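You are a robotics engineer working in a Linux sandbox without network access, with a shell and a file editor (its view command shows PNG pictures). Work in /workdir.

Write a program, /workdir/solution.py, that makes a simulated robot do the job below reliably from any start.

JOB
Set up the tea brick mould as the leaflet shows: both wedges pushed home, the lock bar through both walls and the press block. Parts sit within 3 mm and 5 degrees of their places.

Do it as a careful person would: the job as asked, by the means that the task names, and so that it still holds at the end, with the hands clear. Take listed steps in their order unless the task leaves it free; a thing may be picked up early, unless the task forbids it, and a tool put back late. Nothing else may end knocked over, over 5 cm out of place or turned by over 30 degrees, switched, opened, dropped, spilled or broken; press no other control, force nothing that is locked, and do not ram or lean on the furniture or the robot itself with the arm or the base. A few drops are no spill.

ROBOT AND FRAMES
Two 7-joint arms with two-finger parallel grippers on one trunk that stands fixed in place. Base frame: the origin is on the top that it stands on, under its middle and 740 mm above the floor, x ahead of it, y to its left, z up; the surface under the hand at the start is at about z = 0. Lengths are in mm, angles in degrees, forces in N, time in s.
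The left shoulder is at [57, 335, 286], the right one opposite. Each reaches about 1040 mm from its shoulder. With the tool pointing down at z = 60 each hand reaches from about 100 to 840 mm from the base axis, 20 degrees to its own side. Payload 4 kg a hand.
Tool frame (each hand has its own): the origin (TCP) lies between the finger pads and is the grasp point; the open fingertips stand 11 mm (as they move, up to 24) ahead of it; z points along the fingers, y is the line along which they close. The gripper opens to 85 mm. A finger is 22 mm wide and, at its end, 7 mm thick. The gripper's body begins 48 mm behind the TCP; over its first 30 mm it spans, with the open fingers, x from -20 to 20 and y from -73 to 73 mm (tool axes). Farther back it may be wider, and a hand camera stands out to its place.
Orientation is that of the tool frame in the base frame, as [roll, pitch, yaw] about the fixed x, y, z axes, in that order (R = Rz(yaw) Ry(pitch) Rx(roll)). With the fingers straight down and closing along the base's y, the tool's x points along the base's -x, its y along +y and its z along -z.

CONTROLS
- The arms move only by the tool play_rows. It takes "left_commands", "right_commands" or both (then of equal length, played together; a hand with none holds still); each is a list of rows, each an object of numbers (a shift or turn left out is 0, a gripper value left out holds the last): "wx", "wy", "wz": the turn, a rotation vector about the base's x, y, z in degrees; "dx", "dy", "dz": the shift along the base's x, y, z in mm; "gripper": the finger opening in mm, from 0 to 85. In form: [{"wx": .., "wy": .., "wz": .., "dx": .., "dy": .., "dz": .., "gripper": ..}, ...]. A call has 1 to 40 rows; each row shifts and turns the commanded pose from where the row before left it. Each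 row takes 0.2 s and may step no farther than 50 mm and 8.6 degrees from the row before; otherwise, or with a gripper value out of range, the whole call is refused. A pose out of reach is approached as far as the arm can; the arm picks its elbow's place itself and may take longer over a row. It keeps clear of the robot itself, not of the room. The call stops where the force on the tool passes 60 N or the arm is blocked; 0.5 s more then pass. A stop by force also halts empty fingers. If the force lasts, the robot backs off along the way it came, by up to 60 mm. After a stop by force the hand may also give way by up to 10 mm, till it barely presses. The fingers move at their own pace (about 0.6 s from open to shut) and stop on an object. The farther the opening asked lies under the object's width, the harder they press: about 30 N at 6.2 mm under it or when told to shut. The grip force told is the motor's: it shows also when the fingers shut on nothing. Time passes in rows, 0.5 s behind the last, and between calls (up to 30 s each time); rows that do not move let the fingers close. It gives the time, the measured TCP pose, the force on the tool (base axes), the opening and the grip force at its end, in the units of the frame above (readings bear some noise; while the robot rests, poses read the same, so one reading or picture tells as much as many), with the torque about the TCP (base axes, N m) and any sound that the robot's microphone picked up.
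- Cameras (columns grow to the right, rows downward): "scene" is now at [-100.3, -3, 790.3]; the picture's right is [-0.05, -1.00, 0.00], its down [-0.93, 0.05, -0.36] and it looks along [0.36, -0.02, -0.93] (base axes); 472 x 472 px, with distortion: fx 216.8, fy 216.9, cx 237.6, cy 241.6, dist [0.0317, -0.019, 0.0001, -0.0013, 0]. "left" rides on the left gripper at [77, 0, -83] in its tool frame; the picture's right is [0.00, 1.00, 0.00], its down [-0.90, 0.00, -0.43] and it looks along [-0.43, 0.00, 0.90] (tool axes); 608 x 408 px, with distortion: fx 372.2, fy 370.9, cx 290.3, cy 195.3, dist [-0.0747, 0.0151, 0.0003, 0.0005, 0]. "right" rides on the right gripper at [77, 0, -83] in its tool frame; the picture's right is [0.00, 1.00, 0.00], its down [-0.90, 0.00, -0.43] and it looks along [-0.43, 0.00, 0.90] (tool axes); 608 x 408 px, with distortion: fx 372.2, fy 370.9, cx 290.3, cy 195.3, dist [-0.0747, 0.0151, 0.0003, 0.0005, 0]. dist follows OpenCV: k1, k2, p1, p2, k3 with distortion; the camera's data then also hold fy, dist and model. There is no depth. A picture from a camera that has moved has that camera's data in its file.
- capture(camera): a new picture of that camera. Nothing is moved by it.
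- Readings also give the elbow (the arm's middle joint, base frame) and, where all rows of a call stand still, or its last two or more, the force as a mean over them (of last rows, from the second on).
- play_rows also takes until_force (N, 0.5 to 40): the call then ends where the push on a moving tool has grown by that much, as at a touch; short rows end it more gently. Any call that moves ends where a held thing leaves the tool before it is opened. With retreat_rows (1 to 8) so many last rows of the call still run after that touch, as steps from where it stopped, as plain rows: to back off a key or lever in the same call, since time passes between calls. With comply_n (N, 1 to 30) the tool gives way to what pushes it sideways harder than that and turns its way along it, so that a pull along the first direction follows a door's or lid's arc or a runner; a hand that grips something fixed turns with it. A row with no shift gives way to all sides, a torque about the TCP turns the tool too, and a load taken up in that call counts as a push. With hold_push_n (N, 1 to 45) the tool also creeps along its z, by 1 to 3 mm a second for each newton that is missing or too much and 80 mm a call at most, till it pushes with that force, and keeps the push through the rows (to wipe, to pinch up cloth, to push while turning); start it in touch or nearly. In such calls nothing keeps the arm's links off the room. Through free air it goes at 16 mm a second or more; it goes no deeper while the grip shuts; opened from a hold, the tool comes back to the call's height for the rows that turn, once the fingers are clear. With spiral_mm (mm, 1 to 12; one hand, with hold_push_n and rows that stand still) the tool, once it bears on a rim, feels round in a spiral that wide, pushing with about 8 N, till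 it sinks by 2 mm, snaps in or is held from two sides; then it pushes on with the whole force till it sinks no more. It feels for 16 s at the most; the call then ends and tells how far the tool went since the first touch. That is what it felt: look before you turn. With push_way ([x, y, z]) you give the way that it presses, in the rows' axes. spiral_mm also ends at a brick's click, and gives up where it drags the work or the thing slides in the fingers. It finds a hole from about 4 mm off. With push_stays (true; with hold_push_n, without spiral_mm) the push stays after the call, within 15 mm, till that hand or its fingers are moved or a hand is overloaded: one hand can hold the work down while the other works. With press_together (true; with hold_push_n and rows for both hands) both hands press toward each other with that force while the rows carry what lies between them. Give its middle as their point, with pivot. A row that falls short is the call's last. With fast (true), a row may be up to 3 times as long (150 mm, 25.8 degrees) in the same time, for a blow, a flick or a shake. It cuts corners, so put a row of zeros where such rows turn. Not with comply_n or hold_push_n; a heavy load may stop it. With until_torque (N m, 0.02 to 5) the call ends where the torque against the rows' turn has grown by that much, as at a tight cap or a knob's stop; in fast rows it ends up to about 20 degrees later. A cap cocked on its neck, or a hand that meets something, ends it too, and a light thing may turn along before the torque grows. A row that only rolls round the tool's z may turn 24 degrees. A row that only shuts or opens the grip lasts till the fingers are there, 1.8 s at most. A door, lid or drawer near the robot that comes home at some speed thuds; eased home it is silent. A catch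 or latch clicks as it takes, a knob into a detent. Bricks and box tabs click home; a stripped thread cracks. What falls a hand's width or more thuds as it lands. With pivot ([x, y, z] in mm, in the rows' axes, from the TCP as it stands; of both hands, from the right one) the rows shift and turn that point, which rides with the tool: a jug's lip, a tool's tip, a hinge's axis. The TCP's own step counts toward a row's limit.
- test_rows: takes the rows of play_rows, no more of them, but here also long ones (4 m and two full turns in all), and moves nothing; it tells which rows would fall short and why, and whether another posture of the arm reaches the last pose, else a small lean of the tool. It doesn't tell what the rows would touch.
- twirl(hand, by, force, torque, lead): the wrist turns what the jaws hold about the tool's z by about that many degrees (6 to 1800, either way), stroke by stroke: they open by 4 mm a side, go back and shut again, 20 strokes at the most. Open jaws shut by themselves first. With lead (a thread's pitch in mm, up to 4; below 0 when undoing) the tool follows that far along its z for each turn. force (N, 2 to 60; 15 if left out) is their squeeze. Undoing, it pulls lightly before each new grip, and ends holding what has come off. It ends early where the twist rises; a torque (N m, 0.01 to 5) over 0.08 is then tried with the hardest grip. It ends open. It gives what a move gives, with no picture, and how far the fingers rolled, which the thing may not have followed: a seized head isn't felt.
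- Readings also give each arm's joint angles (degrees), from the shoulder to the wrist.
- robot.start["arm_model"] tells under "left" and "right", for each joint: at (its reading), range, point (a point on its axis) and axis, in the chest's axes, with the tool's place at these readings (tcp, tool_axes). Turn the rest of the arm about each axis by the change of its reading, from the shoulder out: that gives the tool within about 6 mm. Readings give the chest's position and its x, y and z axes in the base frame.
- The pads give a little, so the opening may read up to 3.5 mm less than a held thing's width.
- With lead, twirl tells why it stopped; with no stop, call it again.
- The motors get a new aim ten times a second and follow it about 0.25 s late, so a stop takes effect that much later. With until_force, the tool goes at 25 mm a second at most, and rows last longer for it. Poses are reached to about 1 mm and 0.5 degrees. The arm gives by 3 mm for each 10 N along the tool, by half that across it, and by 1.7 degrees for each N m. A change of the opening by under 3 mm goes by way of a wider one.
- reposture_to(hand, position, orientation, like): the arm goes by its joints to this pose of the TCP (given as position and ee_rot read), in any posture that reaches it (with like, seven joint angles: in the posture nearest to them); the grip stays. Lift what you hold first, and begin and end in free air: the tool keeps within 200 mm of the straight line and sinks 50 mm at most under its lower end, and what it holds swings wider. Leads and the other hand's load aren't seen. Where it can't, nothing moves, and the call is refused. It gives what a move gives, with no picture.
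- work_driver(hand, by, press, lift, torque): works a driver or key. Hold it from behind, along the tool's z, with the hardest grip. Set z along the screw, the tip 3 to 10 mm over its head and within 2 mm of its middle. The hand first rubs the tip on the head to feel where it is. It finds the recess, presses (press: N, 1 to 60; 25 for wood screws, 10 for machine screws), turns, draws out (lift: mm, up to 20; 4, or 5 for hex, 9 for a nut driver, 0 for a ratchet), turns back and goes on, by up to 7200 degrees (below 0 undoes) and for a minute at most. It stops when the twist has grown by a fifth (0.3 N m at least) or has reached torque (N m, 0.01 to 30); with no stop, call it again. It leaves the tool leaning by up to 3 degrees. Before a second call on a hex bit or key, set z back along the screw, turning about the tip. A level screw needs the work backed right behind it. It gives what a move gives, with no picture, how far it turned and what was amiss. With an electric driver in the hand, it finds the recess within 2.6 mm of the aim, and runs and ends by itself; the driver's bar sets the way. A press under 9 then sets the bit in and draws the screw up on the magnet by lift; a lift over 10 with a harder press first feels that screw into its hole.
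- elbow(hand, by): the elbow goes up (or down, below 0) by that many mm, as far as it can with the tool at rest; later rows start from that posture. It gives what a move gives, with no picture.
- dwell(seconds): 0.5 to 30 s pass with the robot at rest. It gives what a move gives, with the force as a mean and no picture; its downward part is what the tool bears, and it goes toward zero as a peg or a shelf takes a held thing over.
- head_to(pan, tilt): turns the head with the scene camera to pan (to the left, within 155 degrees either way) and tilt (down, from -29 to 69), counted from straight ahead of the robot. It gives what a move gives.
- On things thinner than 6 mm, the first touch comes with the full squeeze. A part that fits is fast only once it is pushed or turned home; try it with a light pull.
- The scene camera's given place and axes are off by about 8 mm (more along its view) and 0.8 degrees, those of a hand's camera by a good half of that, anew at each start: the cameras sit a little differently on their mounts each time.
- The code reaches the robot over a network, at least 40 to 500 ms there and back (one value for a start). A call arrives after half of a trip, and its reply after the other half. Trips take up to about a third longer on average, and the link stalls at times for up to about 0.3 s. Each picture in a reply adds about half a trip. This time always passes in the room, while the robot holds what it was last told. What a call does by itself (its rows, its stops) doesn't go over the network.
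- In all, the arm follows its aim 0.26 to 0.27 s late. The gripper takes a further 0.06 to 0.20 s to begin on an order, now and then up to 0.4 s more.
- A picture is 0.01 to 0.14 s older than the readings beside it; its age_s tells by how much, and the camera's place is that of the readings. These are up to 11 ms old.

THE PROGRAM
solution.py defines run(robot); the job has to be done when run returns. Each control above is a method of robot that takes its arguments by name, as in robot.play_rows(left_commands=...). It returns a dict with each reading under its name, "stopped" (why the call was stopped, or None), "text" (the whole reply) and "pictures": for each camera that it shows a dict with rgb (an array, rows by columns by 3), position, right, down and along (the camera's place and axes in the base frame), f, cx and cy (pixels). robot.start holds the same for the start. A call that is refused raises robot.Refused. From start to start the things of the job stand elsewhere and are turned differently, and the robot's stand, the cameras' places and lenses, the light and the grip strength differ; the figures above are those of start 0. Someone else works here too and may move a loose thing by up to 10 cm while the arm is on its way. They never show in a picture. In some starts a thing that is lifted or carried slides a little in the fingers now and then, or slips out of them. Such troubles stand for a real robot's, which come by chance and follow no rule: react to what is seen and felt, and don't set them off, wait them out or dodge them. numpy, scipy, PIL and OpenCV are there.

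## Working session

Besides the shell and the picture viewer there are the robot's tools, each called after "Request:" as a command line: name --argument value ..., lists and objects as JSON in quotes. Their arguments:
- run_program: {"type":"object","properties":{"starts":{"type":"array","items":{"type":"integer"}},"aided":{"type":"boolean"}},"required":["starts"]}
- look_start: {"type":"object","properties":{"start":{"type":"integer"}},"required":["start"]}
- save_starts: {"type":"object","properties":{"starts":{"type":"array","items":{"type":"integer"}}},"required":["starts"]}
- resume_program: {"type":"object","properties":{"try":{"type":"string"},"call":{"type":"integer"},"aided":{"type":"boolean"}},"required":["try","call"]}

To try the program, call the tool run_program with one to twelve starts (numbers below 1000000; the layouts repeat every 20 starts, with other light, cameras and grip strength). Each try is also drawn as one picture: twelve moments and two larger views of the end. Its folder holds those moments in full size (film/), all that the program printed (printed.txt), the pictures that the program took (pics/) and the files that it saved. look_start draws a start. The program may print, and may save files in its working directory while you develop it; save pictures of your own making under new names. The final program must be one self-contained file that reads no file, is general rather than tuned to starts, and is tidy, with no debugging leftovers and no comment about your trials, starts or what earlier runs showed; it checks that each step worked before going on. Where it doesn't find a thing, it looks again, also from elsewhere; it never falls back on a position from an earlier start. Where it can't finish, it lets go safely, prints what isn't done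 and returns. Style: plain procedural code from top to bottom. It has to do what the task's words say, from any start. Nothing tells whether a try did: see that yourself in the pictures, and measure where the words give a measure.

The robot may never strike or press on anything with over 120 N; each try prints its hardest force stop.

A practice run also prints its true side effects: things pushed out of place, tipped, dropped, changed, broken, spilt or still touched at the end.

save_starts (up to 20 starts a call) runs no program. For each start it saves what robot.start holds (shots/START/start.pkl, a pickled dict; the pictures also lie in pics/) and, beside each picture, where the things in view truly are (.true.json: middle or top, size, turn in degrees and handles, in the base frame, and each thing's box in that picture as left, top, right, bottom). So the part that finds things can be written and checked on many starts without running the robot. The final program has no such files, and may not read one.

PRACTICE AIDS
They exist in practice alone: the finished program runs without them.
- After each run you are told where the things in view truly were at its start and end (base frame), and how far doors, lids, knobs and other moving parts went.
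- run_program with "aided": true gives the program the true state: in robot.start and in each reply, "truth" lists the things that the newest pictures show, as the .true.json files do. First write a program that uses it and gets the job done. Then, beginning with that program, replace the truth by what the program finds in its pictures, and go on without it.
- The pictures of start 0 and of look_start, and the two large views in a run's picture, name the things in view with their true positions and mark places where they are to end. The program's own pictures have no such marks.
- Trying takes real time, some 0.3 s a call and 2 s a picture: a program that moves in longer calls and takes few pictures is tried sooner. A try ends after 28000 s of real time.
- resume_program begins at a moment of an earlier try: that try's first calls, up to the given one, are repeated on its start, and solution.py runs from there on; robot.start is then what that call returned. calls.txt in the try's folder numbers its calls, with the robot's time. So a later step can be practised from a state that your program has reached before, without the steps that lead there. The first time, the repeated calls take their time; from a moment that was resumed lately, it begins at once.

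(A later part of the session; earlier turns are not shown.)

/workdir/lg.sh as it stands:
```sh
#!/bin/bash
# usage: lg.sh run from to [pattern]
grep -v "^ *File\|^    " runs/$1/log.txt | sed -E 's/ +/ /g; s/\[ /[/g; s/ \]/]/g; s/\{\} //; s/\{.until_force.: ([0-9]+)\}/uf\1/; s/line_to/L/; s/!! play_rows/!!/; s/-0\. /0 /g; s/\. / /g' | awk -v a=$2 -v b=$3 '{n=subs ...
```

Request:
run_program --starts '[20,21,22,23,24,25,26,27,28,30,31,32]' --aided true

```text
start 20: the program ran to its end; ended at 749 s after 312 calls; force stops 0; side effects: none; picture: runs/020_start20/film.png
truly, at the start (base frame, mm): iron mould bed middle [194.0, 90.0, 19.0], turned 112.0 degrees; brass pattern plate middle [262.0, 268.0, 6.0], turned 53.0 degrees; long mould wall middle [364.0, 216.0, 36.0], turned -86.0 degrees; short mould wall middle [455.0, 310.0, 18.0], turned -59.0 degrees; dark wedge middle [410.0, 252.0, 19.0], turned 59.0 degrees; long mould wall middle [329.0, -112.0, 36.0], turned -96.0 degrees; short mould wall middle [386.0, -220.0, 18.0], turned 173.0 degrees; dark wedge middle [87.0, -236.0, 19.0], turned -134.0 degrees; press block middle [147.0, -75.0, 31.0], turned -179.0 degrees; steel lock bar middle [350.0, 43.0, 5.0], turned -158.0 degrees; brick mould leaflet middle [544.0, 60.0, 133.0], turned -90.0 degrees
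truly, at the end (base frame, mm): iron mould bed middle [194.0, 90.0, 19.0], turned 112.0 degrees; long mould wall middle [162.0, 77.0, 46.0], turned 112.0 degrees; short mould wall middle [175.0, 134.0, 36.0], turned -68.0 degrees; dark wedge middle [148.0, 70.0, 37.0], turned 112.0 degrees; long mould wall middle [226.0, 103.0, 46.0], turned -68.0 degrees; short mould wall middle [212.0, 45.0, 36.0], turned -68.0 degrees; dark wedge middle [241.0, 109.0, 37.0], turned -67.0 degrees; press block middle [194.0, 90.0, 71.0], turned 112.0 degrees; steel lock bar middle [195.0, 90.0, 66.0], turned 112.0 degrees; leaf basket middle [310.0, -780.0, 27.0], turned -90.0 degrees; glass flask middle [245.0, -650.0, 60.0], turned -90.0 degrees; tea flask leaflet middle [489.0, -650.0, 133.0], turned -90.0 degrees; bamboo flask cap middle [325.0, -535.0, 17.0], turned -90.0 degrees; grip sleeve middle [205.0, -515.0, 28.0], turned -90.0 degrees
The mould is set up.

start 21: the program ran to its end; ended at 765 s after 282 calls; force stops 0; side effects: none; picture: runs/020_start21/film.png
truly, at the start (base frame, mm): iron mould bed middle [311.0, 29.0, 19.0], turned -93.0 degrees; brass pattern plate middle [136.0, 92.0, 6.0], turned -2.0 degrees; long mould wall middle [419.0, 245.0, 36.0], turned -91.0 degrees; short mould wall middle [178.0, 307.0, 18.0], turned 63.0 degrees; dark wedge middle [200.0, 209.0, 19.0], turned -137.0 degrees; long mould wall middle [358.0, -226.0, 36.0], turned -90.0 degrees; short mould wall middle [289.0, -139.0, 18.0], turned 110.0 degrees; dark wedge middle [196.0, -103.0, 19.0], turned -26.0 degrees; press block middle [138.0, -200.0, 31.0], turned 16.0 degrees; steel lock bar middle [429.0, 8.0, 5.0], turned 3.0 degrees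; brick mould leaflet middle [555.0, -46.0, 133.0], turned -92.0 degrees
truly, at the end (base frame, mm): iron mould bed middle [311.0, 29.0, 19.0], turned -93.0 degrees; long mould wall middle [346.0, 28.0, 46.0], turned -93.0 degrees; short mould wall middle [314.0, 77.0, 36.0], turned -93.0 degrees; long mould wall middle [276.0, 31.0, 46.0], turned 87.0 degrees; short mould wall middle [309.0, -19.0, 36.0], turned 87.0 degrees; dark wedge middle [260.0, 31.0, 37.0], turned 87.0 degrees; press block middle [312.0, 30.0, 71.0], turned -93.0 degrees; steel lock bar middle [310.0, 30.0, 66.0], turned 88.0 degrees; glass flask middle [295.0, -700.0, 60.0], turned -90.0 degrees; leaf basket middle [360.0, -830.0, 27.0], turned -90.0 degrees; tea flask leaflet middle [539.0, -700.0, 133.0], turned -90.0 degrees; grip sleeve middle [255.0, -565.0, 28.0], turned -90.0 degrees; bamboo flask cap middle [375.0, -585.0, 17.0], turned -90.0 degrees
Setback: the left arm cannot go there: it found no way there; nothing moved
The mould is set up.

start 22: the program ran to its end; ended at 856 s after 309 calls; force stops 0; side effects: none; picture: runs/020_start22/film.png
truly, at the start (base frame, mm): iron mould bed middle [330.0, -111.0, 19.0], turned 107.0 degrees; brass pattern plate middle [138.0, 71.0, 6.0], turned -93.0 degrees; long mould wall middle [357.0, 72.0, 36.0], turned -72.0 degrees; short mould wall middle [433.0, 133.0, 18.0], turned -74.0 degrees; dark wedge middle [280.0, 30.0, 19.0], turned 127.0 degrees; long mould wall middle [410.0, -328.0, 36.0], turned -91.0 degrees; short mould wall middle [267.0, -444.0, 18.0], turned 132.0 degrees; dark wedge middle [204.0, -328.0, 19.0], turned 54.0 degrees; press block middle [56.0, -174.0, 31.0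], turned 31.0 degrees; steel lock bar middle [452.0, -18.0, 5.0], turned -4.0 degrees; brick mould leaflet middle [598.0, -72.0, 133.0], turned -88.0 degrees; flask collar middle [350.0, -585.0, 15.0], turned -90.0 degrees; bamboo flask cap middle [375.0, -685.0, 17.0], turned -90.0 degrees; tea flask leaflet middle [539.0, -800.0, 133.0], turned -90.0 degrees; glass flask middle [295.0, -800.0, 60.0], turned -90.0 degrees
truly, at the end (base frame, mm): iron mould bed middle [330.0, -112.0, 19.0], turned 107.0 degrees; long mould wall middle [297.0, -121.0, 46.0], turned 107.0 degrees; short mould wall middle [345.0, -157.0, 36.0], turned -73.0 degrees; long mould wall middle [364.0, -101.0, 46.0], turned -73.0 degrees; short mould wall middle [317.0, -65.0, 36.0], turned 107.0 degrees; dark wedge middle [282.0, -126.0, 37.0], turned 107.0 degrees; press block middle [331.0, -111.0, 71.0], turned -73.0 degrees; steel lock bar middle [330.0, -110.0, 66.0], turned -73.0 degrees; tea tin lid middle [290.0, 690.0, 81.0], turned 90.0 degrees; glass flask middle [295.0, -800.0, 60.0], turned -90.0 degrees; tea tin middle [290.0, 690.0, 34.0], turned 90.0 degrees; grip sleeve middle [255.0, -665.0, 28.0], turned -90.0 degrees; bamboo flask cap middle [375.0, -685.0, 17.0], turned -90.0 degrees; tea flask leaflet middle [539.0, -800.0, 133.0], turned -90.0 degrees; flask collar middle [350.0, -585.0, 15.0], turned -90.0 degrees
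Setback: the short wall does not come down to its seat
The mould is set up.

start 23: the program ran to its end; ended at 671 s after 296 calls; force stops 0; side effects: none; picture: runs/020_start23/film.png
truly, at the start (base frame, mm): iron mould bed middle [214.0, 427.0, 19.0], turned -77.0 degrees; brass pattern plate middle [133.0, 651.0, 6.0], turned 40.0 degrees; long mould wall middle [350.0, 634.0, 36.0], turned -98.0 degrees; short mould wall middle [422.0, 506.0, 18.0], turned -110.0 degrees; dark wedge middle [274.0, 605.0, 19.0], turned 166.0 degrees; long mould wall middle [283.0, 189.0, 36.0], turned -62.0 degrees; short mould wall middle [163.0, 559.0, 18.0], turned 71.0 degrees; dark wedge middle [430.0, 445.0, 19.0], turned -177.0 degrees; press block middle [127.0, 139.0, 31.0], turned -33.0 degrees; steel lock bar middle [352.0, 423.0, 5.0], turned 12.0 degrees; flask collar middle [350.0, -85.0, 15.0], turned -90.0 degrees; bamboo flask cap middle [375.0, -185.0, 17.0], turned -90.0 degrees; grip sleeve middle [255.0, -165.0, 28.0], turned -90.0 degrees; tea flask leaflet middle [539.0, -300.0, 133.0], turned -90.0 degrees; tea tin lid middle [290.0, 1190.0, 81.0], turned 90.0 degrees
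truly, at the end (base frame, mm): iron mould bed middle [214.0, 427.0, 19.0], turned -77.0 degrees; long mould wall middle [181.0, 419.0, 46.0], turned 104.0 degrees; long mould wall middle [248.0, 435.0, 46.0], turned -76.0 degrees; short mould wall middle [226.0, 380.0, 36.0], turned 104.0 degrees; dark wedge middle [263.0, 438.0, 37.0], turned -76.0 degrees; press block middle [214.0, 427.0, 71.0], turned -76.0 degrees; steel lock bar middle [213.0, 427.0, 66.0], turned 103.0 degrees
Setback: the wedge is not to be seen in its seat
The mould is set up.

start 24: the program ran to its end; ended at 1031 s after 360 calls; force stops 0; side effects: none; picture: runs/020_start24/film.png
truly, at the start (base frame, mm): iron mould bed middle [271.0, 19.0, 19.0], turned 179.0 degrees; brass pattern plate middle [101.0, 115.0, 6.0], turned -120.0 degrees; long mould wall middle [382.0, 208.0, 36.0], turned -97.0 degrees; short mould wall middle [315.0, 275.0, 18.0], turned -129.0 degrees; dark wedge middle [429.0, 38.0, 19.0], turned 99.0 degrees; long mould wall middle [371.0, -163.0, 36.0], turned -113.0 degrees; short mould wall middle [95.0, -19.0, 18.0], turned 161.0 degrees; dark wedge middle [285.0, -144.0, 19.0], turned 146.0 degrees; press block middle [194.0, -261.0, 31.0], turned -82.0 degrees; steel lock bar middle [475.0, -251.0, 5.0], turned 159.0 degrees; brick mould leaflet middle [580.0, 55.0, 133.0], turned -83.0 degrees; flask collar middle [350.0, -485.0, 15.0], turned -90.0 degrees
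truly, at the end (base frame, mm): iron mould bed middle [271.0, 20.0, 19.0], turned 179.0 degrees; brass pattern plate middle [271.0, 19.0, 21.0], turned 178.0 degrees; long mould wall middle [406.0, 356.0, 65.0], turned -75.0 degrees; short mould wall middle [315.0, 275.0, 18.0], turned -129.0 degrees; dark wedge middle [429.0, 38.0, 19.0], turned 99.0 degrees; long mould wall middle [270.0, -15.0, 46.0], turned 179.0 degrees; short mould wall middle [95.0, -19.0, 18.0], turned 161.0 degrees; dark wedge middle [285.0, -144.0, 19.0], turned 146.0 degrees; press block middle [194.0, -261.0, 31.0], turned -82.0 degrees; steel lock bar middle [475.0, -251.0, 5.0], turned 159.0 degrees; glass flask middle [295.0, -700.0, 60.0], turned -90.0 degrees; tea tin middle [290.0, 790.0, 34.0], turned 90.0 degrees; leaf basket middle [360.0, -830.0, 27.0], turned -90.0 degrees; tea flask leaflet middle [539.0, -700.0, 133.0], turned -90.0 degrees; grip sleeve middle [255.0, -565.0, 28.0], turned -90.0 degrees; bamboo flask cap middle [375.0, -585.0, 17.0], turned -90.0 degrees
Setback: the long wall does not come down to its seat
solution.py:1482: UserWarning: Gimbal lock detected. Setting third angle to zero since it is not possible to uniquely determine all angles.
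  s = show(r, *a, **k)
Setback: the long wall does not get to its seat
Setback: the long wall does not get to its seat
Setback: the long wall does not get to its seat
Not done: long wall, short wall, short wall, wedge, wedge, press block, lock bar

start 25: the program ran to its end; ended at 716 s after 281 calls; force stops 0; side effects: none; picture: runs/020_start25/film.png
truly, at the start (base frame, mm): iron mould bed middle [314.0, -122.0, 19.0], turned -89.0 degrees; brass pattern plate middle [278.0, 145.0, 6.0], turned -149.0 degrees; long mould wall middle [453.0, 68.0, 36.0], turned -95.0 degrees; short mould wall middle [330.0, 42.0, 18.0], turned -55.0 degrees; dark wedge middle [125.0, -12.0, 19.0], turned 66.0 degrees; long mould wall middle [432.0, -323.0, 36.0], turned -66.0 degrees; short mould wall middle [179.0, -210.0, 18.0], turned -47.0 degrees; dark wedge middle [217.0, -6.0, 19.0], turned -161.0 degrees; press block middle [297.0, -370.0, 31.0], turned -152.0 degrees; steel lock bar middle [431.0, -106.0, 5.0], turned -15.0 degrees; brick mould leaflet middle [598.0, -107.0, 133.0], turned -90.0 degrees; flask collar middle [350.0, -585.0, 15.0], turned -90.0 degrees; bamboo flask cap middle [375.0, -685.0, 17.0], turned -90.0 degrees
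truly, at the end (base frame, mm): iron mould bed middle [314.0, -122.0, 19.0], turned -89.0 degrees; long mould wall middle [348.0, -121.0, 46.0], turned -89.0 degrees; short mould wall middle [313.0, -74.0, 36.0], turned -89.0 degrees; dark wedge middle [263.0, -123.0, 37.0], turned 91.0 degrees; long mould wall middle [279.0, -123.0, 46.0], turned 91.0 degrees; short mould wall middle [314.0, -170.0, 36.0], turned -89.0 degrees; press block middle [314.0, -123.0, 71.0], turned -89.0 degrees; steel lock bar middle [313.0, -122.0, 66.0], turned 91.0 degrees; tea tin lid middle [290.0, 690.0, 81.0], turned 90.0 degrees; glass flask middle [295.0, -800.0, 60.0], turned -90.0 degrees; tea tin middle [290.0, 690.0, 34.0], turned 90.0 degrees; grip sleeve middle [255.0, -665.0, 28.0], turned -90.0 degrees; bamboo flask cap middle [375.0, -685.0, 17.0], turned -90.0 degrees; tea flask leaflet middle [539.0, -800.0, 133.0], turned -90.0 degrees; flask collar middle [350.0, -585.0, 15.0], turned -90.0 degrees; leaf dish middle [70.0, 780.0, -2.0], turned 90.0 degrees
Setback: the wedge is not to be seen in its seat
The mould is set up.

start 26: the program ran to its end; ended at 1094 s after 407 calls; force stops 0; side effects: none; picture: runs/020_start26/film.png
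truly, at the start (base frame, mm): iron mould bed middle [253.0, -97.0, 19.0], turned 9.0 degrees; brass pattern plate middle [228.0, 81.0, 6.0], turned 166.0 degrees; long mould wall middle [408.0, 163.0, 36.0], turned -64.0 degrees; short mould wall middle [212.0, 240.0, 18.0], turned 97.0 degrees; dark wedge middle [325.0, 229.0, 19.0], turned -89.0 degrees; long mould wall middle [415.0, -238.0, 36.0], turned -121.0 degrees; short mould wall middle [324.0, -359.0, 18.0], turned 91.0 degrees; dark wedge middle [96.0, -236.0, 19.0], turned -172.0 degrees; press block middle [290.0, -289.0, 31.0], turned 7.0 degrees; steel lock bar middle [416.0, -82.0, 5.0], turned 166.0 degrees; brick mould leaflet middle [595.0, 45.0, 133.0], turned -91.0 degrees; flask collar middle [350.0, -535.0, 15.0], turned -90.0 degrees; tea flask leaflet middle [539.0, -750.0, 133.0], turned -90.0 degrees
truly, at the end (base frame, mm): iron mould bed middle [253.0, -97.0, 19.0], turned 9.0 degrees; long mould wall middle [259.0, -132.0, 46.0], turned -171.0 degrees; short mould wall middle [301.0, -90.0, 36.0], turned 10.0 degrees; long mould wall middle [247.0, -63.0, 46.0], turned 9.0 degrees; short mould wall middle [205.0, -105.0, 36.0], turned 9.0 degrees; dark wedge middle [245.0, -47.0, 37.0], turned 8.0 degrees; press block middle [253.0, -98.0, 71.0], turned -171.0 degrees; steel lock bar middle [252.0, -97.0, 66.0], turned 10.0 degrees; tea tin lid middle [290.0, 740.0, 81.0], turned 90.0 degrees; glass flask middle [295.0, -750.0, 60.0], turned -90.0 degrees; tea tin middle [290.0, 740.0, 34.0], turned 90.0 degrees; tea flask leaflet middle [539.0, -750.0, 133.0], turned -90.0 degrees; leaf basket middle [360.0, -880.0, 27.0], turned -90.0 degrees; grip sleeve middle [255.0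, -615.0, 28.0], turned -90.0 degrees; bamboo flask cap middle [375.0, -635.0, 17.0], turned -90.0 degrees; flask collar middle [350.0, -535.0, 15.0], turned -90.0 degrees
Setback: the long wall slipped out of the fingers
Setback: the short wall slipped out of the fingers
Setback: the wedge slipped out of the fingers
Setback: the wedge is not to be seen in its seat
The mould is set up.

start 27: the program ran to its end; ended at 771 s after 311 calls; force stops 0; side effects: none; picture: runs/020_start27/film.png
truly, at the start (base frame, mm): iron mould bed middle [266.0, 76.0, 19.0], turned -94.0 degrees; brass pattern plate middle [15.0, 127.0, 6.0], turned 134.0 degrees; long mould wall middle [284.0, 272.0, 36.0], turned -65.0 degrees; short mould wall middle [346.0, 215.0, 18.0], turned 3.0 degrees; dark wedge middle [142.0, 32.0, 19.0], turned -32.0 degrees; long mould wall middle [275.0, -126.0, 36.0], turned -84.0 degrees; short mould wall middle [382.0, -78.0, 18.0], turned 171.0 degrees; dark wedge middle [188.0, -159.0, 19.0], turned -156.0 degrees; press block middle [84.0, -211.0, 31.0], turned -98.0 degrees; steel lock bar middle [377.0, 66.0, 5.0], turned -175.0 degrees; brick mould leaflet middle [544.0, 60.0, 133.0], turned -90.0 degrees; flask collar middle [300.0, -435.0, 15.0], turned -90.0 degrees; bamboo flask cap middle [325.0, -535.0, 17.0], turned -90.0 degrees
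truly, at the end (base frame, mm): iron mould bed middle [266.0, 76.0, 19.0], turned -94.0 degrees; long mould wall middle [232.0, 78.0, 46.0], turned 86.0 degrees; short mould wall middle [263.0, 28.0, 36.0], turned 86.0 degrees; dark wedge middle [316.0, 72.0, 37.0], turned -94.0 degrees; long mould wall middle [300.0, 74.0, 46.0], turned -94.0 degrees; short mould wall middle [269.0, 124.0, 36.0], turned -94.0 degrees; dark wedge middle [216.0, 80.0, 37.0], turned 86.0 degrees; press block middle [266.0, 76.0, 71.0], turned 86.0 degrees; steel lock bar middle [266.0, 76.0, 66.0], turned 86.0 degrees; tea tin lid middle [240.0, 840.0, 81.0], turned 90.0 degrees; leaf basket middle [310.0, -780.0, 27.0], turned -90.0 degrees; glass flask middle [245.0, -650.0, 60.0], turned -90.0 degrees; tea flask leaflet middle [489.0, -650.0, 133.0], turned -90.0 degrees; tea tin middle [240.0, 840.0, 34.0], turned 90.0 degrees; bamboo flask cap middle [325.0, -535.0, 17.0], turned -90.0 degrees; grip sleeve middle [205.0, -515.0, 28.0], turned -90.0 degrees
Setback: the long wall does not come down to its seat
The mould is set up.

start 28: the program ran to its end; ended at 1200 s after 428 calls; force stops 0; side effects: none; picture: runs/020_start28/film.png
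truly, at the start (base frame, mm): iron mould bed middle [199.0, -42.0, 19.0], turned -19.0 degrees; brass pattern plate middle [197.0, 184.0, 6.0], turned -138.0 degrees; long mould wall middle [362.0, 133.0, 36.0], turned -61.0 degrees; short mould wall middle [289.0, 262.0, 18.0], turned 106.0 degrees; dark wedge middle [385.0, -37.0, 19.0], turned -7.0 degrees; long mould wall middle [366.0, -154.0, 36.0], turned -103.0 degrees; short mould wall middle [396.0, -260.0, 18.0], turned 82.0 degrees; dark wedge middle [171.0, -316.0, 19.0], turned 38.0 degrees; press block middle [256.0, -228.0, 31.0], turned -78.0 degrees; steel lock bar middle [519.0, 172.0, 5.0], turned -164.0 degrees; brick mould leaflet middle [568.0, -145.0, 133.0], turned -97.0 degrees; flask collar middle [350.0, -535.0, 15.0], turned -90.0 degrees; bamboo flask cap middle [375.0, -635.0, 17.0], turned -90.0 degrees; grip sleeve middle [255.0, -615.0, 28.0], turned -90.0 degrees
truly, at the end (base frame, mm): iron mould bed middle [199.0, -42.0, 19.0], turned -19.0 degrees; long mould wall middle [211.0, -9.0, 46.0], turned -19.0 degrees; short mould wall middle [245.0, -57.0, 36.0], turned 161.0 degrees; dark wedge middle [215.0, 6.0, 37.0], turned -19.0 degrees; long mould wall middle [188.0, -74.0, 46.0], turned 161.0 degrees; short mould wall middle [154.0, -26.0, 36.0], turned 161.0 degrees; dark wedge middle [182.0, -89.0, 37.0], turned 161.0 degrees; press block middle [199.0, -42.0, 71.0], turned -19.0 degrees; steel lock bar middle [199.0, -42.0, 66.0], turned 161.0 degrees; tea tin lid middle [290.0, 740.0, 81.0], turned 90.0 degrees; glass flask middle [295.0, -750.0, 60.0], turned -90.0 degrees; tea tin middle [290.0, 740.0, 34.0], turned 90.0 degrees; tea flask leaflet middle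 [539.0, -750.0, 133.0], turned -90.0 degrees; leaf basket middle [360.0, -880.0, 27.0], turned -90.0 degrees; grip sleeve middle [255.0, -615.0, 28.0], turned -90.0 degrees; bamboo flask cap middle [375.0, -635.0, 17.0], turned -90.0 degrees
Setback: the long wall slipped out of the fingers
Setback: the left hand was held up on its way
Setback: the short wall does not come down to its seat
Setback: the wedge slipped out of the fingers
Setback: the wedge is not to be seen in its seat
The mould is set up.

start 30: the program ran to its end; ended at 700 s after 280 calls; force stops 0; side effects: none; picture: runs/020_start30/film.png
truly, at the start (base frame, mm): iron mould bed middle [219.0, 123.0, 19.0], turned 85.0 degrees; brass pattern plate middle [50.0, 192.0, 6.0], turned 46.0 degrees; long mould wall middle [350.0, 334.0, 36.0], turned -87.0 degrees; short mould wall middle [303.0, 309.0, 18.0], turned 15.0 degrees; dark wedge middle [440.0, 100.0, 19.0], turned -137.0 degrees; long mould wall middle [337.0, -149.0, 36.0], turned -93.0 degrees; short mould wall middle [173.0, -225.0, 18.0], turned 90.0 degrees; dark wedge middle [85.0, 61.0, 19.0], turned -16.0 degrees; press block middle [116.0, -124.0, 31.0], turned -98.0 degrees; steel lock bar middle [276.0, -44.0, 5.0], turned 92.0 degrees; brick mould leaflet middle [592.0, 165.0, 133.0], turned -89.0 degrees; flask collar middle [350.0, -385.0, 15.0], turned -90.0 degrees; bamboo flask cap middle [375.0, -485.0, 17.0], turned -90.0 degrees; grip sleeve middle [255.0, -465.0, 28.0], turned -90.0 degrees
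truly, at the end (base frame, mm): iron mould bed middle [219.0, 123.0, 19.0], turned 85.0 degrees; long mould wall middle [253.0, 120.0, 46.0], turned -95.0 degrees; short mould wall middle [214.0, 75.0, 36.0], turned -95.0 degrees; dark wedge middle [169.0, 128.0, 37.0], turned 85.0 degrees; long mould wall middle [185.0, 126.0, 46.0], turned 85.0 degrees; short mould wall middle [223.0, 171.0, 36.0], turned 84.0 degrees; dark wedge middle [269.0, 119.0, 37.0], turned -96.0 degrees; press block middle [219.0, 123.0, 71.0], turned -95.0 degrees; steel lock bar middle [219.0, 124.0, 66.0], turned 85.0 degrees; leaf basket middle [360.0, -730.0, 27.0], turned -90.0 degrees; glass flask middle [295.0, -600.0, 60.0], turned -90.0 degrees; tea flask leaflet middle [539.0, -600.0, 133.0], turned -90.0 degrees
The mould is set up.

start 31: the program ran to its end; ended at 861 s after 298 calls; force stops 0; side effects: none; picture: runs/020_start31/film.png
truly, at the start (base frame, mm): iron mould bed middle [299.0, -30.0, 19.0], turned -10.0 degrees; brass pattern plate middle [136.0, 48.0, 6.0], turned -23.0 degrees; long mould wall middle [419.0, 182.0, 36.0], turned -67.0 degrees; short mould wall middle [324.0, 109.0, 18.0], turned 162.0 degrees; dark wedge middle [313.0, 351.0, 19.0], turned -32.0 degrees; long mould wall middle [322.0, -216.0, 36.0], turned -91.0 degrees; short mould wall middle [449.0, -294.0, 18.0], turned 76.0 degrees; dark wedge middle [396.0, -166.0, 19.0], turned 57.0 degrees; press block middle [236.0, -201.0, 31.0], turned 104.0 degrees; steel lock bar middle [448.0, -102.0, 5.0], turned -170.0 degrees; brick mould leaflet middle [581.0, -6.0, 133.0], turned -91.0 degrees; flask collar middle [350.0, -485.0, 15.0], turned -90.0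 degrees
truly, at the end (base frame, mm): iron mould bed middle [299.0, -30.0, 19.0], turned -10.0 degrees; long mould wall middle [293.0, -64.0, 46.0], turned 170.0 degrees; short mould wall middle [252.0, -22.0, 36.0], turned -10.0 degrees; dark wedge middle [308.0, 19.0, 37.0], turned -10.0 degrees; long mould wall middle [305.0, 4.0, 46.0], turned -10.0 degrees; short mould wall middle [346.0, -38.0, 36.0], turned 170.0 degrees; dark wedge middle [291.0, -80.0, 37.0], turned 170.0 degrees; press block middle [299.0, -30.0, 71.0], turned -10.0 degrees; steel lock bar middle [299.0, -29.0, 66.0], turned -10.0 degrees; glass flask middle [295.0, -700.0, 60.0], turned -90.0 degrees; tea tin middle [290.0, 790.0, 34.0], turned 90.0 degrees; leaf basket middle [360.0, -830.0, 27.0], turned -90.0 degrees; tea flask leaflet middle [539.0, -700.0, 133.0], turned -90.0 degrees; grip sleeve middle [255.0, -565.0, 28.0], turned -90.0 degrees; bamboo flask cap middle [375.0, -585.0, 17.0], turned -90.0 degrees
Setback: the wedge is not to be seen in its seat
Setback: the press block is not where it was
The mould is set up.

start 32: the program ran to its end; ended at 765 s after 294 calls; force stops 0; side effects: none; picture: runs/020_start32/film.png
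truly, at the start (base frame, mm): iron mould bed middle [273.0, 11.0, 19.0], turned -89.0 degrees; brass pattern plate middle [238.0, 197.0, 6.0], turned -107.0 degrees; long mould wall middle [391.0, 218.0, 36.0], turned -118.0 degrees; short mould wall middle [231.0, 360.0, 18.0], turned 62.0 degrees; dark wedge middle [432.0, -2.0, 19.0], turned 38.0 degrees; long mould wall middle [427.0, -237.0, 36.0], turned -113.0 degrees; short mould wall middle [119.0, 50.0, 18.0], turned -68.0 degrees; dark wedge middle [109.0, -199.0, 19.0], turned 155.0 degrees; press block middle [113.0, -78.0, 31.0], turned 30.0 degrees; steel lock bar middle [315.0, -168.0, 5.0], turned -7.0 degrees; brick mould leaflet middle [594.0, 10.0, 133.0], turned -90.0 degrees
truly, at the end (base frame, mm): iron mould bed middle [273.0, 11.0, 19.0], turned -89.0 degrees; long mould wall middle [239.0, 11.0, 46.0], turned 91.0 degrees; short mould wall middle [274.0, -37.0, 36.0], turned -89.0 degrees; long mould wall middle [308.0, 12.0, 46.0], turned -89.0 degrees; short mould wall middle [272.0, 59.0, 36.0], turned 91.0 degrees; dark wedge middle [223.0, 10.0, 37.0], turned 91.0 degrees; press block middle [273.0, 11.0, 71.0], turned 91.0 degrees; steel lock bar middle [272.0, 11.0, 66.0], turned 91.0 degrees; glass flask middle [295.0, -700.0, 60.0], turned -90.0 degrees; tea tin middle [290.0, 790.0, 34.0], turned 90.0 degrees; leaf basket middle [360.0, -830.0, 27.0], turned -90.0 degrees; tea flask leaflet middle [539.0, -700.0, 133.0], turned -90.0 degrees; grip sleeve middle [255.0, -565.0, 28.0], turned -90.0 degrees; bamboo flask cap middle [375.0, -585.0, 17.0], turned -90.0 degrees
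Setback: the wedge is not to be seen in its seat
Setback: the wedge is not to be seen in its seat
The mould is set up.
```

```bash
cd /workdir; cp solution.py dev/sol_020.py; for s in 22 24 27 28; do echo == $s; n=$(grep -m1 "does not come down" runs/020_start$s/log.txt | sed -E 's/^\[([0-9]+).*/\1/'); W=150 ./lg.sh 020_start$s $((n-14)) $n "check_load|uf|!!" | tail -14; done
```

```text
== 22
[138 413s] check_load 0.53 in_hand [-4.3 -0.1 40.3 -180 9.8 -180.]
[139 415s] L (4,) uf5 err [-0.4 0.7 -0.8 -0.4 -0.2 0.] F [0.4, -0.1, -0.1] op 12.0
[140 416s] L (4,) uf5 err [-0.2 0.4 -0.1 0.1 -0.3 0.] F [-0.5, 0.4, 0.2] op 12.0
[141 416s] check_load 0.54 in_hand [-4.3 -0.1 40.3 -180 9.8 -180.]
[142 418s] L (1,) uf4 err [-0.4 -0.2 0.7 0.2 0.2 0.1] F [-0.6, 0.3, 0.7] op 12.0
[143 418s] !! touch [0.1, 0.1, -0.5] []
[143 420s] L (1,) uf4 err [0 -0.7 7.6 0.2 0.2 0.1] F [0.1, 0.1, -0.5] op 12.0
[144 421s] L (5,) uf12 err [0.7 -0.3 -0.2 0 0 0.] F [0.1, 0.6, -0.2] op 12.0
[145 421s] check_load 0.52 in_hand [-4.3 -0.1 40.3 -180 9.8 -180.]
[146 424s] L (1,) uf4 err [-0.7 0.3 -0.3 -0.5 -0.1 -0.2] F [0.0, 0.9, 1.0] op 12.0
[147 427s] L (1,) uf4 err [-0.1 -0.4 -0.2 -0.2 -0.1 0.] F [0.3, 0.5, 0.6] op 12.0
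[148 431s] L (4,) uf8 err [0.2 0 0.7 -0.1 -0.2 0.] F [-1.0, -1.3, 2.1] op 12.0
[149 431s] !! touch [-0.6, 0.4, 1.0] []
[149 433s] L (1,) uf6 err [0.3 0.2 8.7 -0.1 -0.2 0.] F [-0.6, 0.4, 1.0] op 12.0
== 24
[83 236s] L (5,) uf6 err [0.7 0.3 0.5 -0.1 0.3 0.2] F [0.0, 0.1, 0.1] op 30.5
[84 240s] L (5,) uf6 err [0.7 -1.4 -0.1 -0.1 0.2 0.2] F [0.2, 0.1, -0.2] op 30.5
[85 241s] L (5,) uf6 err [0.8 -0.1 0 -0.1 0.2 0.2] F [0.6, -0.4, 0.5] op 30.5
[87 246s] L (5,) uf12 err [-0.3 0.8 0.5 0 -0.1 0.] F [-0.4, -0.1, -1.8] op 14.6
[90 260s] check_load 0.82 in_hand [0.3 0.2 67.5 179.9 -0.1 179.9]
[91 262s] L (4,) uf5 err [-0.2 -0.2 -1 0 0 0.2] F [-0.2, -0.2, -1.4] op 14.6
[92 266s] L (4,) uf5 err [0.8 -0.1 -0.3 0 0 -0.3] F [0.3, 0.3, -1.2] op 14.6
[93 266s] check_load 0.63 in_hand [0.4 -0.1 67.5 180 -0.1 -179.8]
[94 268s] L (1,) uf4 err [-0.1 -0.3 0.4 0.1 0 0.1] F [-0.2, 0.9, -1.4] op 14.6
[95 271s] L (1,) uf4 err [-0.3 -0.2 0.5 0.1 0.1 0.1] F [-0.4, -0.2, 0.1] op 14.6
[96 271s] !! touch [-0.1, 0.3, 0.4] []
[96 272s] L (1,) uf6 err [-0.3 -0.3 8.3 0.1 0.1 -0.] F [-0.1, 0.3, 0.4] op 14.6
== 27
[64 187s] L (5,) uf6 err [1.2 0.3 0.2 -0.2 -0.4 0.2] F [-0.2, -0.1, -0.3] op 30.8
[65 191s] L (5,) uf6 err [0.9 0.2 0 -0.2 -0.4 0.1] F [0.3, 0.4, -0.2] op 30.8
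[66 192s] L (5,) uf6 err [0.6 -0.4 0.2 0.2 0.2 -0.4] F [0.2, -0.3, 0.0] op 30.8
[68 196s] L (5,) uf12 err [0 0.3 0.1 0 0 0.] F [-0.4, 0.0, -1.7] op 15.4
[71 208s] check_load 0.75 in_hand [-0.3 -0.2 68.9 180 0.2 -0.1]
[72 209s] L (4,) uf5 err [-0.1 -0.7 0 -0.1 0.3 -0.2] F [0.6, -0.6, -0.4] op 15.1
[73 213s] L (4,) uf5 err [0.5 0 -1.8 0 0.3 -0.2] F [0.0, -0.1, -1.6] op 15.1
[74 213s] check_load 0.67 in_hand [-0.2 0 68.9 -180 0.2 -0.2]
[75 215s] L (1,) uf4 err [-0.5 -0.8 -0.4 0.1 -0.2 0.] F [-0.4, 1.3, -1.1] op 15.1
[76 215s] !! touch [-0.3, -0.2, 1.0] []
[76 217s] L (1,) uf4 err [-0.3 0 0.7 0 -0.2 0.] F [-0.3, -0.2, 1.0] op 15.1
[77 217s] !! touch [0.3, -0.6, 0.1] []
[77 219s] L (1,) uf6 err [-0.3 0 8.5 0 -0.2 0.] F [0.3, -0.6, 0.1] op 15.1
== 28
[184 541s] check_load 0.83 in_hand [-0.3 0.1 39.6 180 0 180.]
[185 543s] L (4,) uf5 err [0.6 -0.2 -0.3 0.2 0 0.2] F [-0.3, -0.2, -0.9] op 11.8
[186 544s] L (4,) uf5 err [0.6 -0.4 0.4 0.2 0 0.2] F [-0.3, 0.8, -0.8] op 11.8
[187 544s] check_load 0.79 in_hand [-0.3 0.1 39.6 180 0 180.]
[188 546s] L (1,) uf4 err [0.9 -0.4 -0.7 0.2 0 0.2] F [-0.3, -0.1, -0.2] op 11.8
[189 546s] !! touch [0.3, 0.1, 0.3] []
[189 548s] L (1,) uf4 err [0.8 -1.1 3 -0.1 0.1 0.1] F [0.3, 0.1, 0.3] op 11.8
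[190 550s] L (5,) uf12 err [-0.3 0.2 0.3 0.1 -0.1 0.] F [0.3, -0.4, -0.1] op 11.8
[191 550s] check_load 0.75 in_hand [-0.3 0.1 39.6 180 0 -180.]
[192 552s] L (1,) uf4 err [0.8 0.2 0.1 0 0 0.1] F [-0.5, 0.0, -0.1] op 11.8
[193 555s] L (1,) uf4 err [0.3 0.5 0.1 0 0.1 0.1] F [0.4, 0.3, -0.2] op 11.8
[194 559s] L (4,) uf8 err [-0.3 0.5 0.9 -0.1 0 0.1] F [-0.3, 0.5, 2.0] op 11.8
[195 559s] !! touch [-0.5, 0.4, 0.7] []
[195 561s] L (1,) uf6 err [-0.1 0.6 8.9 0 0 0.1] F [-0.5, 0.4, 0.7] op 11.8
```

```bash
cd /workdir && cat runs/020_start*/log.txt | grep "check_seat" | awk '{k=$4; if ($5=="wall"||$5=="block"||$5=="bar") {k=$4 $5; r=$6; c=$8} else {r=$5; c=$7}; R[k]=R[k] " " r "/" c} END {for (k in R) print k, R[k]}' | sed 's/0\././g' | cut -c1-420; grep -h "real time" runs/020_start*/log.txt | awk '{printf "%d/%d ", $5, $7}'
```

```text
lockbar  .84/.79 .85/.65 .89/.92 .91/.70 .82/.60 .78/.50 .82/.48 .66/.39 .83/.85 .88/.64 .86/.88 .87/.81 .82/.64 .86/.50 .81/.91 .85/.87 .81/.51 .78/.46 .83/.81 .85/.78 .88/.71 .89/.64
wedge  .77/.44 .75/.38 .63/.27 .81/.49 .77/.42 .75/.28 .73/.33 .00/.00 .00/.00 .73/.29 .00/.00 .60/.51 .67/.27 .75/.42 .74/.52 .00/.00 .56/.24 .80/.53 .00/.00 .81/.62 .00/.00 .00/.00
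pressblock  .92/.61 .93/.71 .93/.68 .90/.60 .90/.68 .92/.76 .90/.70 .91/.75 .88/.61 .85/.64 .91/.68
shortwall  .85/.63 .84/.67 .73/.69 .71/.71 .75/.74 .83/.64 .82/.63 .81/.59 .83/.65 .76/.55 .79/.80 .78/.64 .81/.64 .84/.60 .79/.67 .68/.66 .74/.63 .82/.65 .74/.60 .79/.66 .78/.56 .76/.57
longwall  .86/.79 .80/.79 .81/.84 .85/.81 .88/.85 .84/.80 .85/.85 .91/.77 .88/.82 .83/.82 .89/.79 .90/.83 .83/.81 .87/.75 .86/.78 .88/.83 .89/.77 .85/.81 .89/.74 .90/.79 .89/.79 .85/.77 .89/.80
plate  .92/.84 .92/.85 .89/.79 .84/.66 .94/.85 .88/.88 .83/.61 .92/.85 .92/.82 .92/.85 .83/.85 .93/.84
542/42 535/46 583/53 501/49 679/107 521/46 774/100 584/60 825/113 497/36 575/53 535/48 
```

```bash
cd /workdir && W=170 ./lg.sh 020_start24 97 200 "next_carry|SETB|!!|fit_either|check_load|pick|look_again|uf[34]" | head -50; grep -A9 look_again runs/020_start24/log.txt | grep "long wall" | head -3; echo; grep -B4 -m1 REFUSED runs/020_start21/log.txt | cut -c1-330;  echo; n=$(grep -m1 "held up" runs/020_start28/log.txt | sed -E 's/^\[([0-9]+).*/\1/'); W=250 ./lg.sh 020_start28 $((n-14)) $((n+1)) "next_carry|SETB|!!|fit_either|check_load|travel|set_f"; grep -A9 -m1 look_again runs/020_start28/log.txt | grep "long wall"
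```

```text
[99 290s] check_load 0.71 in_hand [0.2 0.2 67.5 180 -0.1 180.]
[100 294s] L (5,) uf4 err [1 1.7 -0.6 -0.1 -0.1 -0.] F [-1.0, -0.1, -1.2] op 14.6
[101 294s] !! touch [0.0, -0.6, -1.8] []
[101 295s] L (1,) uf3 err [0.9 -0.1 10.4 0 -0.1 0.1] F [0.0, -0.6, -1.8] op 14.6
[115 338s] look_again 
[115 338s] next_carry ==== long wall right grip [-40.6 0 40 0 50 0.] roll 0 cost 6.5 stage [427.9 319.6 64.7 -120 90 0.]
[119 371s] fit_either_way long wall 0.91 [382.9 208.6 71.6 180 0 82.4]
[124 383s] pick True
[129 403s] check_load 0.56 in_hand [56.7 0 6.1 0.1 -50.1 -0.1]
[130 407s] L (5,) uf4 err [0.1 -0.5 -0.4 0.1 0 -0.1] F [0.6, -0.6, -1.5] op 14.6
[131 407s] !! touch [1.2, -0.2, 0.1] []
[131 409s] L (1,) uf3 err [-0.8 -0.4 10.1 0 0 -0.1] F [1.2, -0.2, 0.1] op 14.6
[133 414s] next_carry ==== long wall left grip [-35.3 0 63.5 180 -50 0.] roll 0 cost 5.4 stage [334.7 -309.8 -0.2 0 0 -120.]
[141 434s] fit_either_way long wall 0.92 [388.9 385.7 64.7 122 90 61.7]
[141 434s] pick False
[141 434s] next_carry ==== long wall right grip [-35.3 0 63.5 180 50 180.] roll 0 cost 5.3 stage [410.2 349.7 -0.2 0 0 30.]
[149 453s] fit_either_way long wall 0.92 [423.8 324.3 64.7 -141.9 90 -22.4]
[149 453s] pick False
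[149 453s] next_carry ==== long wall left grip [-35.3 0 63.5 180 -50 0.] roll 0 cost 5.4 stage [334.7 -310 -0.2 0 0 -90.]
[156 470s] fit_either_way long wall 0.91 [388.7 386 64.7 -102 90 -162.2]
[156 470s] pick False
[156 470s] next_carry ==== long wall right grip [-35.3 0 63.5 180 50 180.] roll 0 cost 5.3 stage [410.2 349.7 -0.2 0 0 30.]
[163 488s] fit_either_way long wall 0.91 [423.9 324.5 64.7 -102.1 90 17.5]
[163 488s] pick False
[163 488s] next_carry ==== long wall left grip [-35.3 0 63.5 180 -50 0.] roll 0 cost 5.4 stage [334.7 -310 -0.2 0 0 -90.]
[170 505s] fit_either_way long wall 0.93 [388.5 386.1 64.7 -86.2 90 -146.5]
[170 505s] pick False
[170 505s] next_carry ==== long wall right grip [-35.3 0 63.5 180 50 180.] roll 0 cost 5.3 stage [410.2 349.7 -0.2 0 0 30.]
[177 523s] fit_either_way long wall 0.91 [424 324.3 64.7 -89.3 90 30.4]
[177 523s] pick False
[177 523s] next_carry ==== long wall left grip [-35.3 0 63.5 180 -50 0.] roll 0 cost 5.4 stage [334.7 -310 -0.2 0 0 -90.]
[184 541s] fit_either_way long wall 0.93 [389.1 385.7 64.7 -100.2 90 -160.4]
[184 541s] pick False
[184 541s] next_carry ==== long wall right grip [-35.3 0 63.5 180 50 180.] roll 0 cost 5.3 stage [410.2 349.7 -0.2 0 0 30.]
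[191 559s] fit_either_way long wall 0.91 [423.8 324.3 64.7 -94.6 90 25.1]
[191 559s] pick False
[191 559s] next_carry ==== long wall left grip [-35.3 0 63.5 180 -50 0.] roll 0 cost 5.4 stage [334.7 -310 -0.2 0 0 -90.]
[198 576s] fit_either_way long wall 0.93 [389 385.4 64.7 -91.5 90 -151.7]
[198 576s] pick False
      long wall [382.7 208.9  71.6 180.   -0.   82.8] 0.77
[115 338s] next_carry ==== long wall right grip [-40.6   0.   40.    0.   50.    0. ] roll 0 cost 6.5 stage [ 427.9  319.6   64.7 -120.    90.     0. ]
      long wall [ 388.2  387.    64.7 -100.8  -90.  -139.5] 0.79

[129 357s] check_seat short wall 0.73 colour 0.69 [-0.5 -0.   0.   0.   0.   0.5]
[129 357s] carry True
[129 357s] next_carry ==== short wall right grip [ -8.    0.   39.7 180.    0.  180. ] roll 0 cost -0.5 seat 0
[130 360s] line_to () {} err [-0.7  0.   0.7  0.   0.   0. ] F [0.6, -0.2, 0.9] op 18.8
[131 360s]    !! REFUSED reposture_to {'hand': 'left', 'position': [300.0, 760.0, 380.0], 'orientation': [180.0, 0.0, 59.999999999999986], 'like': [-60.83238662042221, 25.154253323892874, 0.0, 60.70426252406173, 0.0, 94.1414841520454, 0.832386620422227]} it found no way there; nothing moved

[56 184s] next_carry ==== long wall left grip [0 0 68.7 180 0 0.] roll 0 cost -1.0 seat 0
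[58 194s] travel right [300 -760 380 180 0 -60.] dq 2
[59 196s] set_fingers 30.8 -> 30.6 grip 0.0 F [0.0, 0.2, -1.4]
[61 203s] travel left [362.9 132.6 146.5 -180 0 -61.1] dq 2
[62 203s] fit_either_way long wall 0.88 [361.9 132.3 -0.2 0 0 -61.1]
[66 212s] set_fingers 0.0 -> 15.0 grip 31.7 F [0.0, 0.2, -0.3]
[68 217s] L SETBACK the long wall slipped out of the fingers
[68 217s] travel SETBACK the long wall slipped out of the fingers
[68 217s] carry SETBACK the long wall slipped out of the fingers
[69 217s] !! stopped in row 1 (left hand): the held thing left the tool; the commanded pose is now the measured one [-0.1, -0.7, -0.5] []
[69 218s] travel SETBACK the left hand was held up on its way
[69 218s] look_again SETBACK the left hand was held up on its way
[70 220s] set_fingers 7.0 -> 8.0 grip 0.1 F [0.6, 0.0, 0.2]
```

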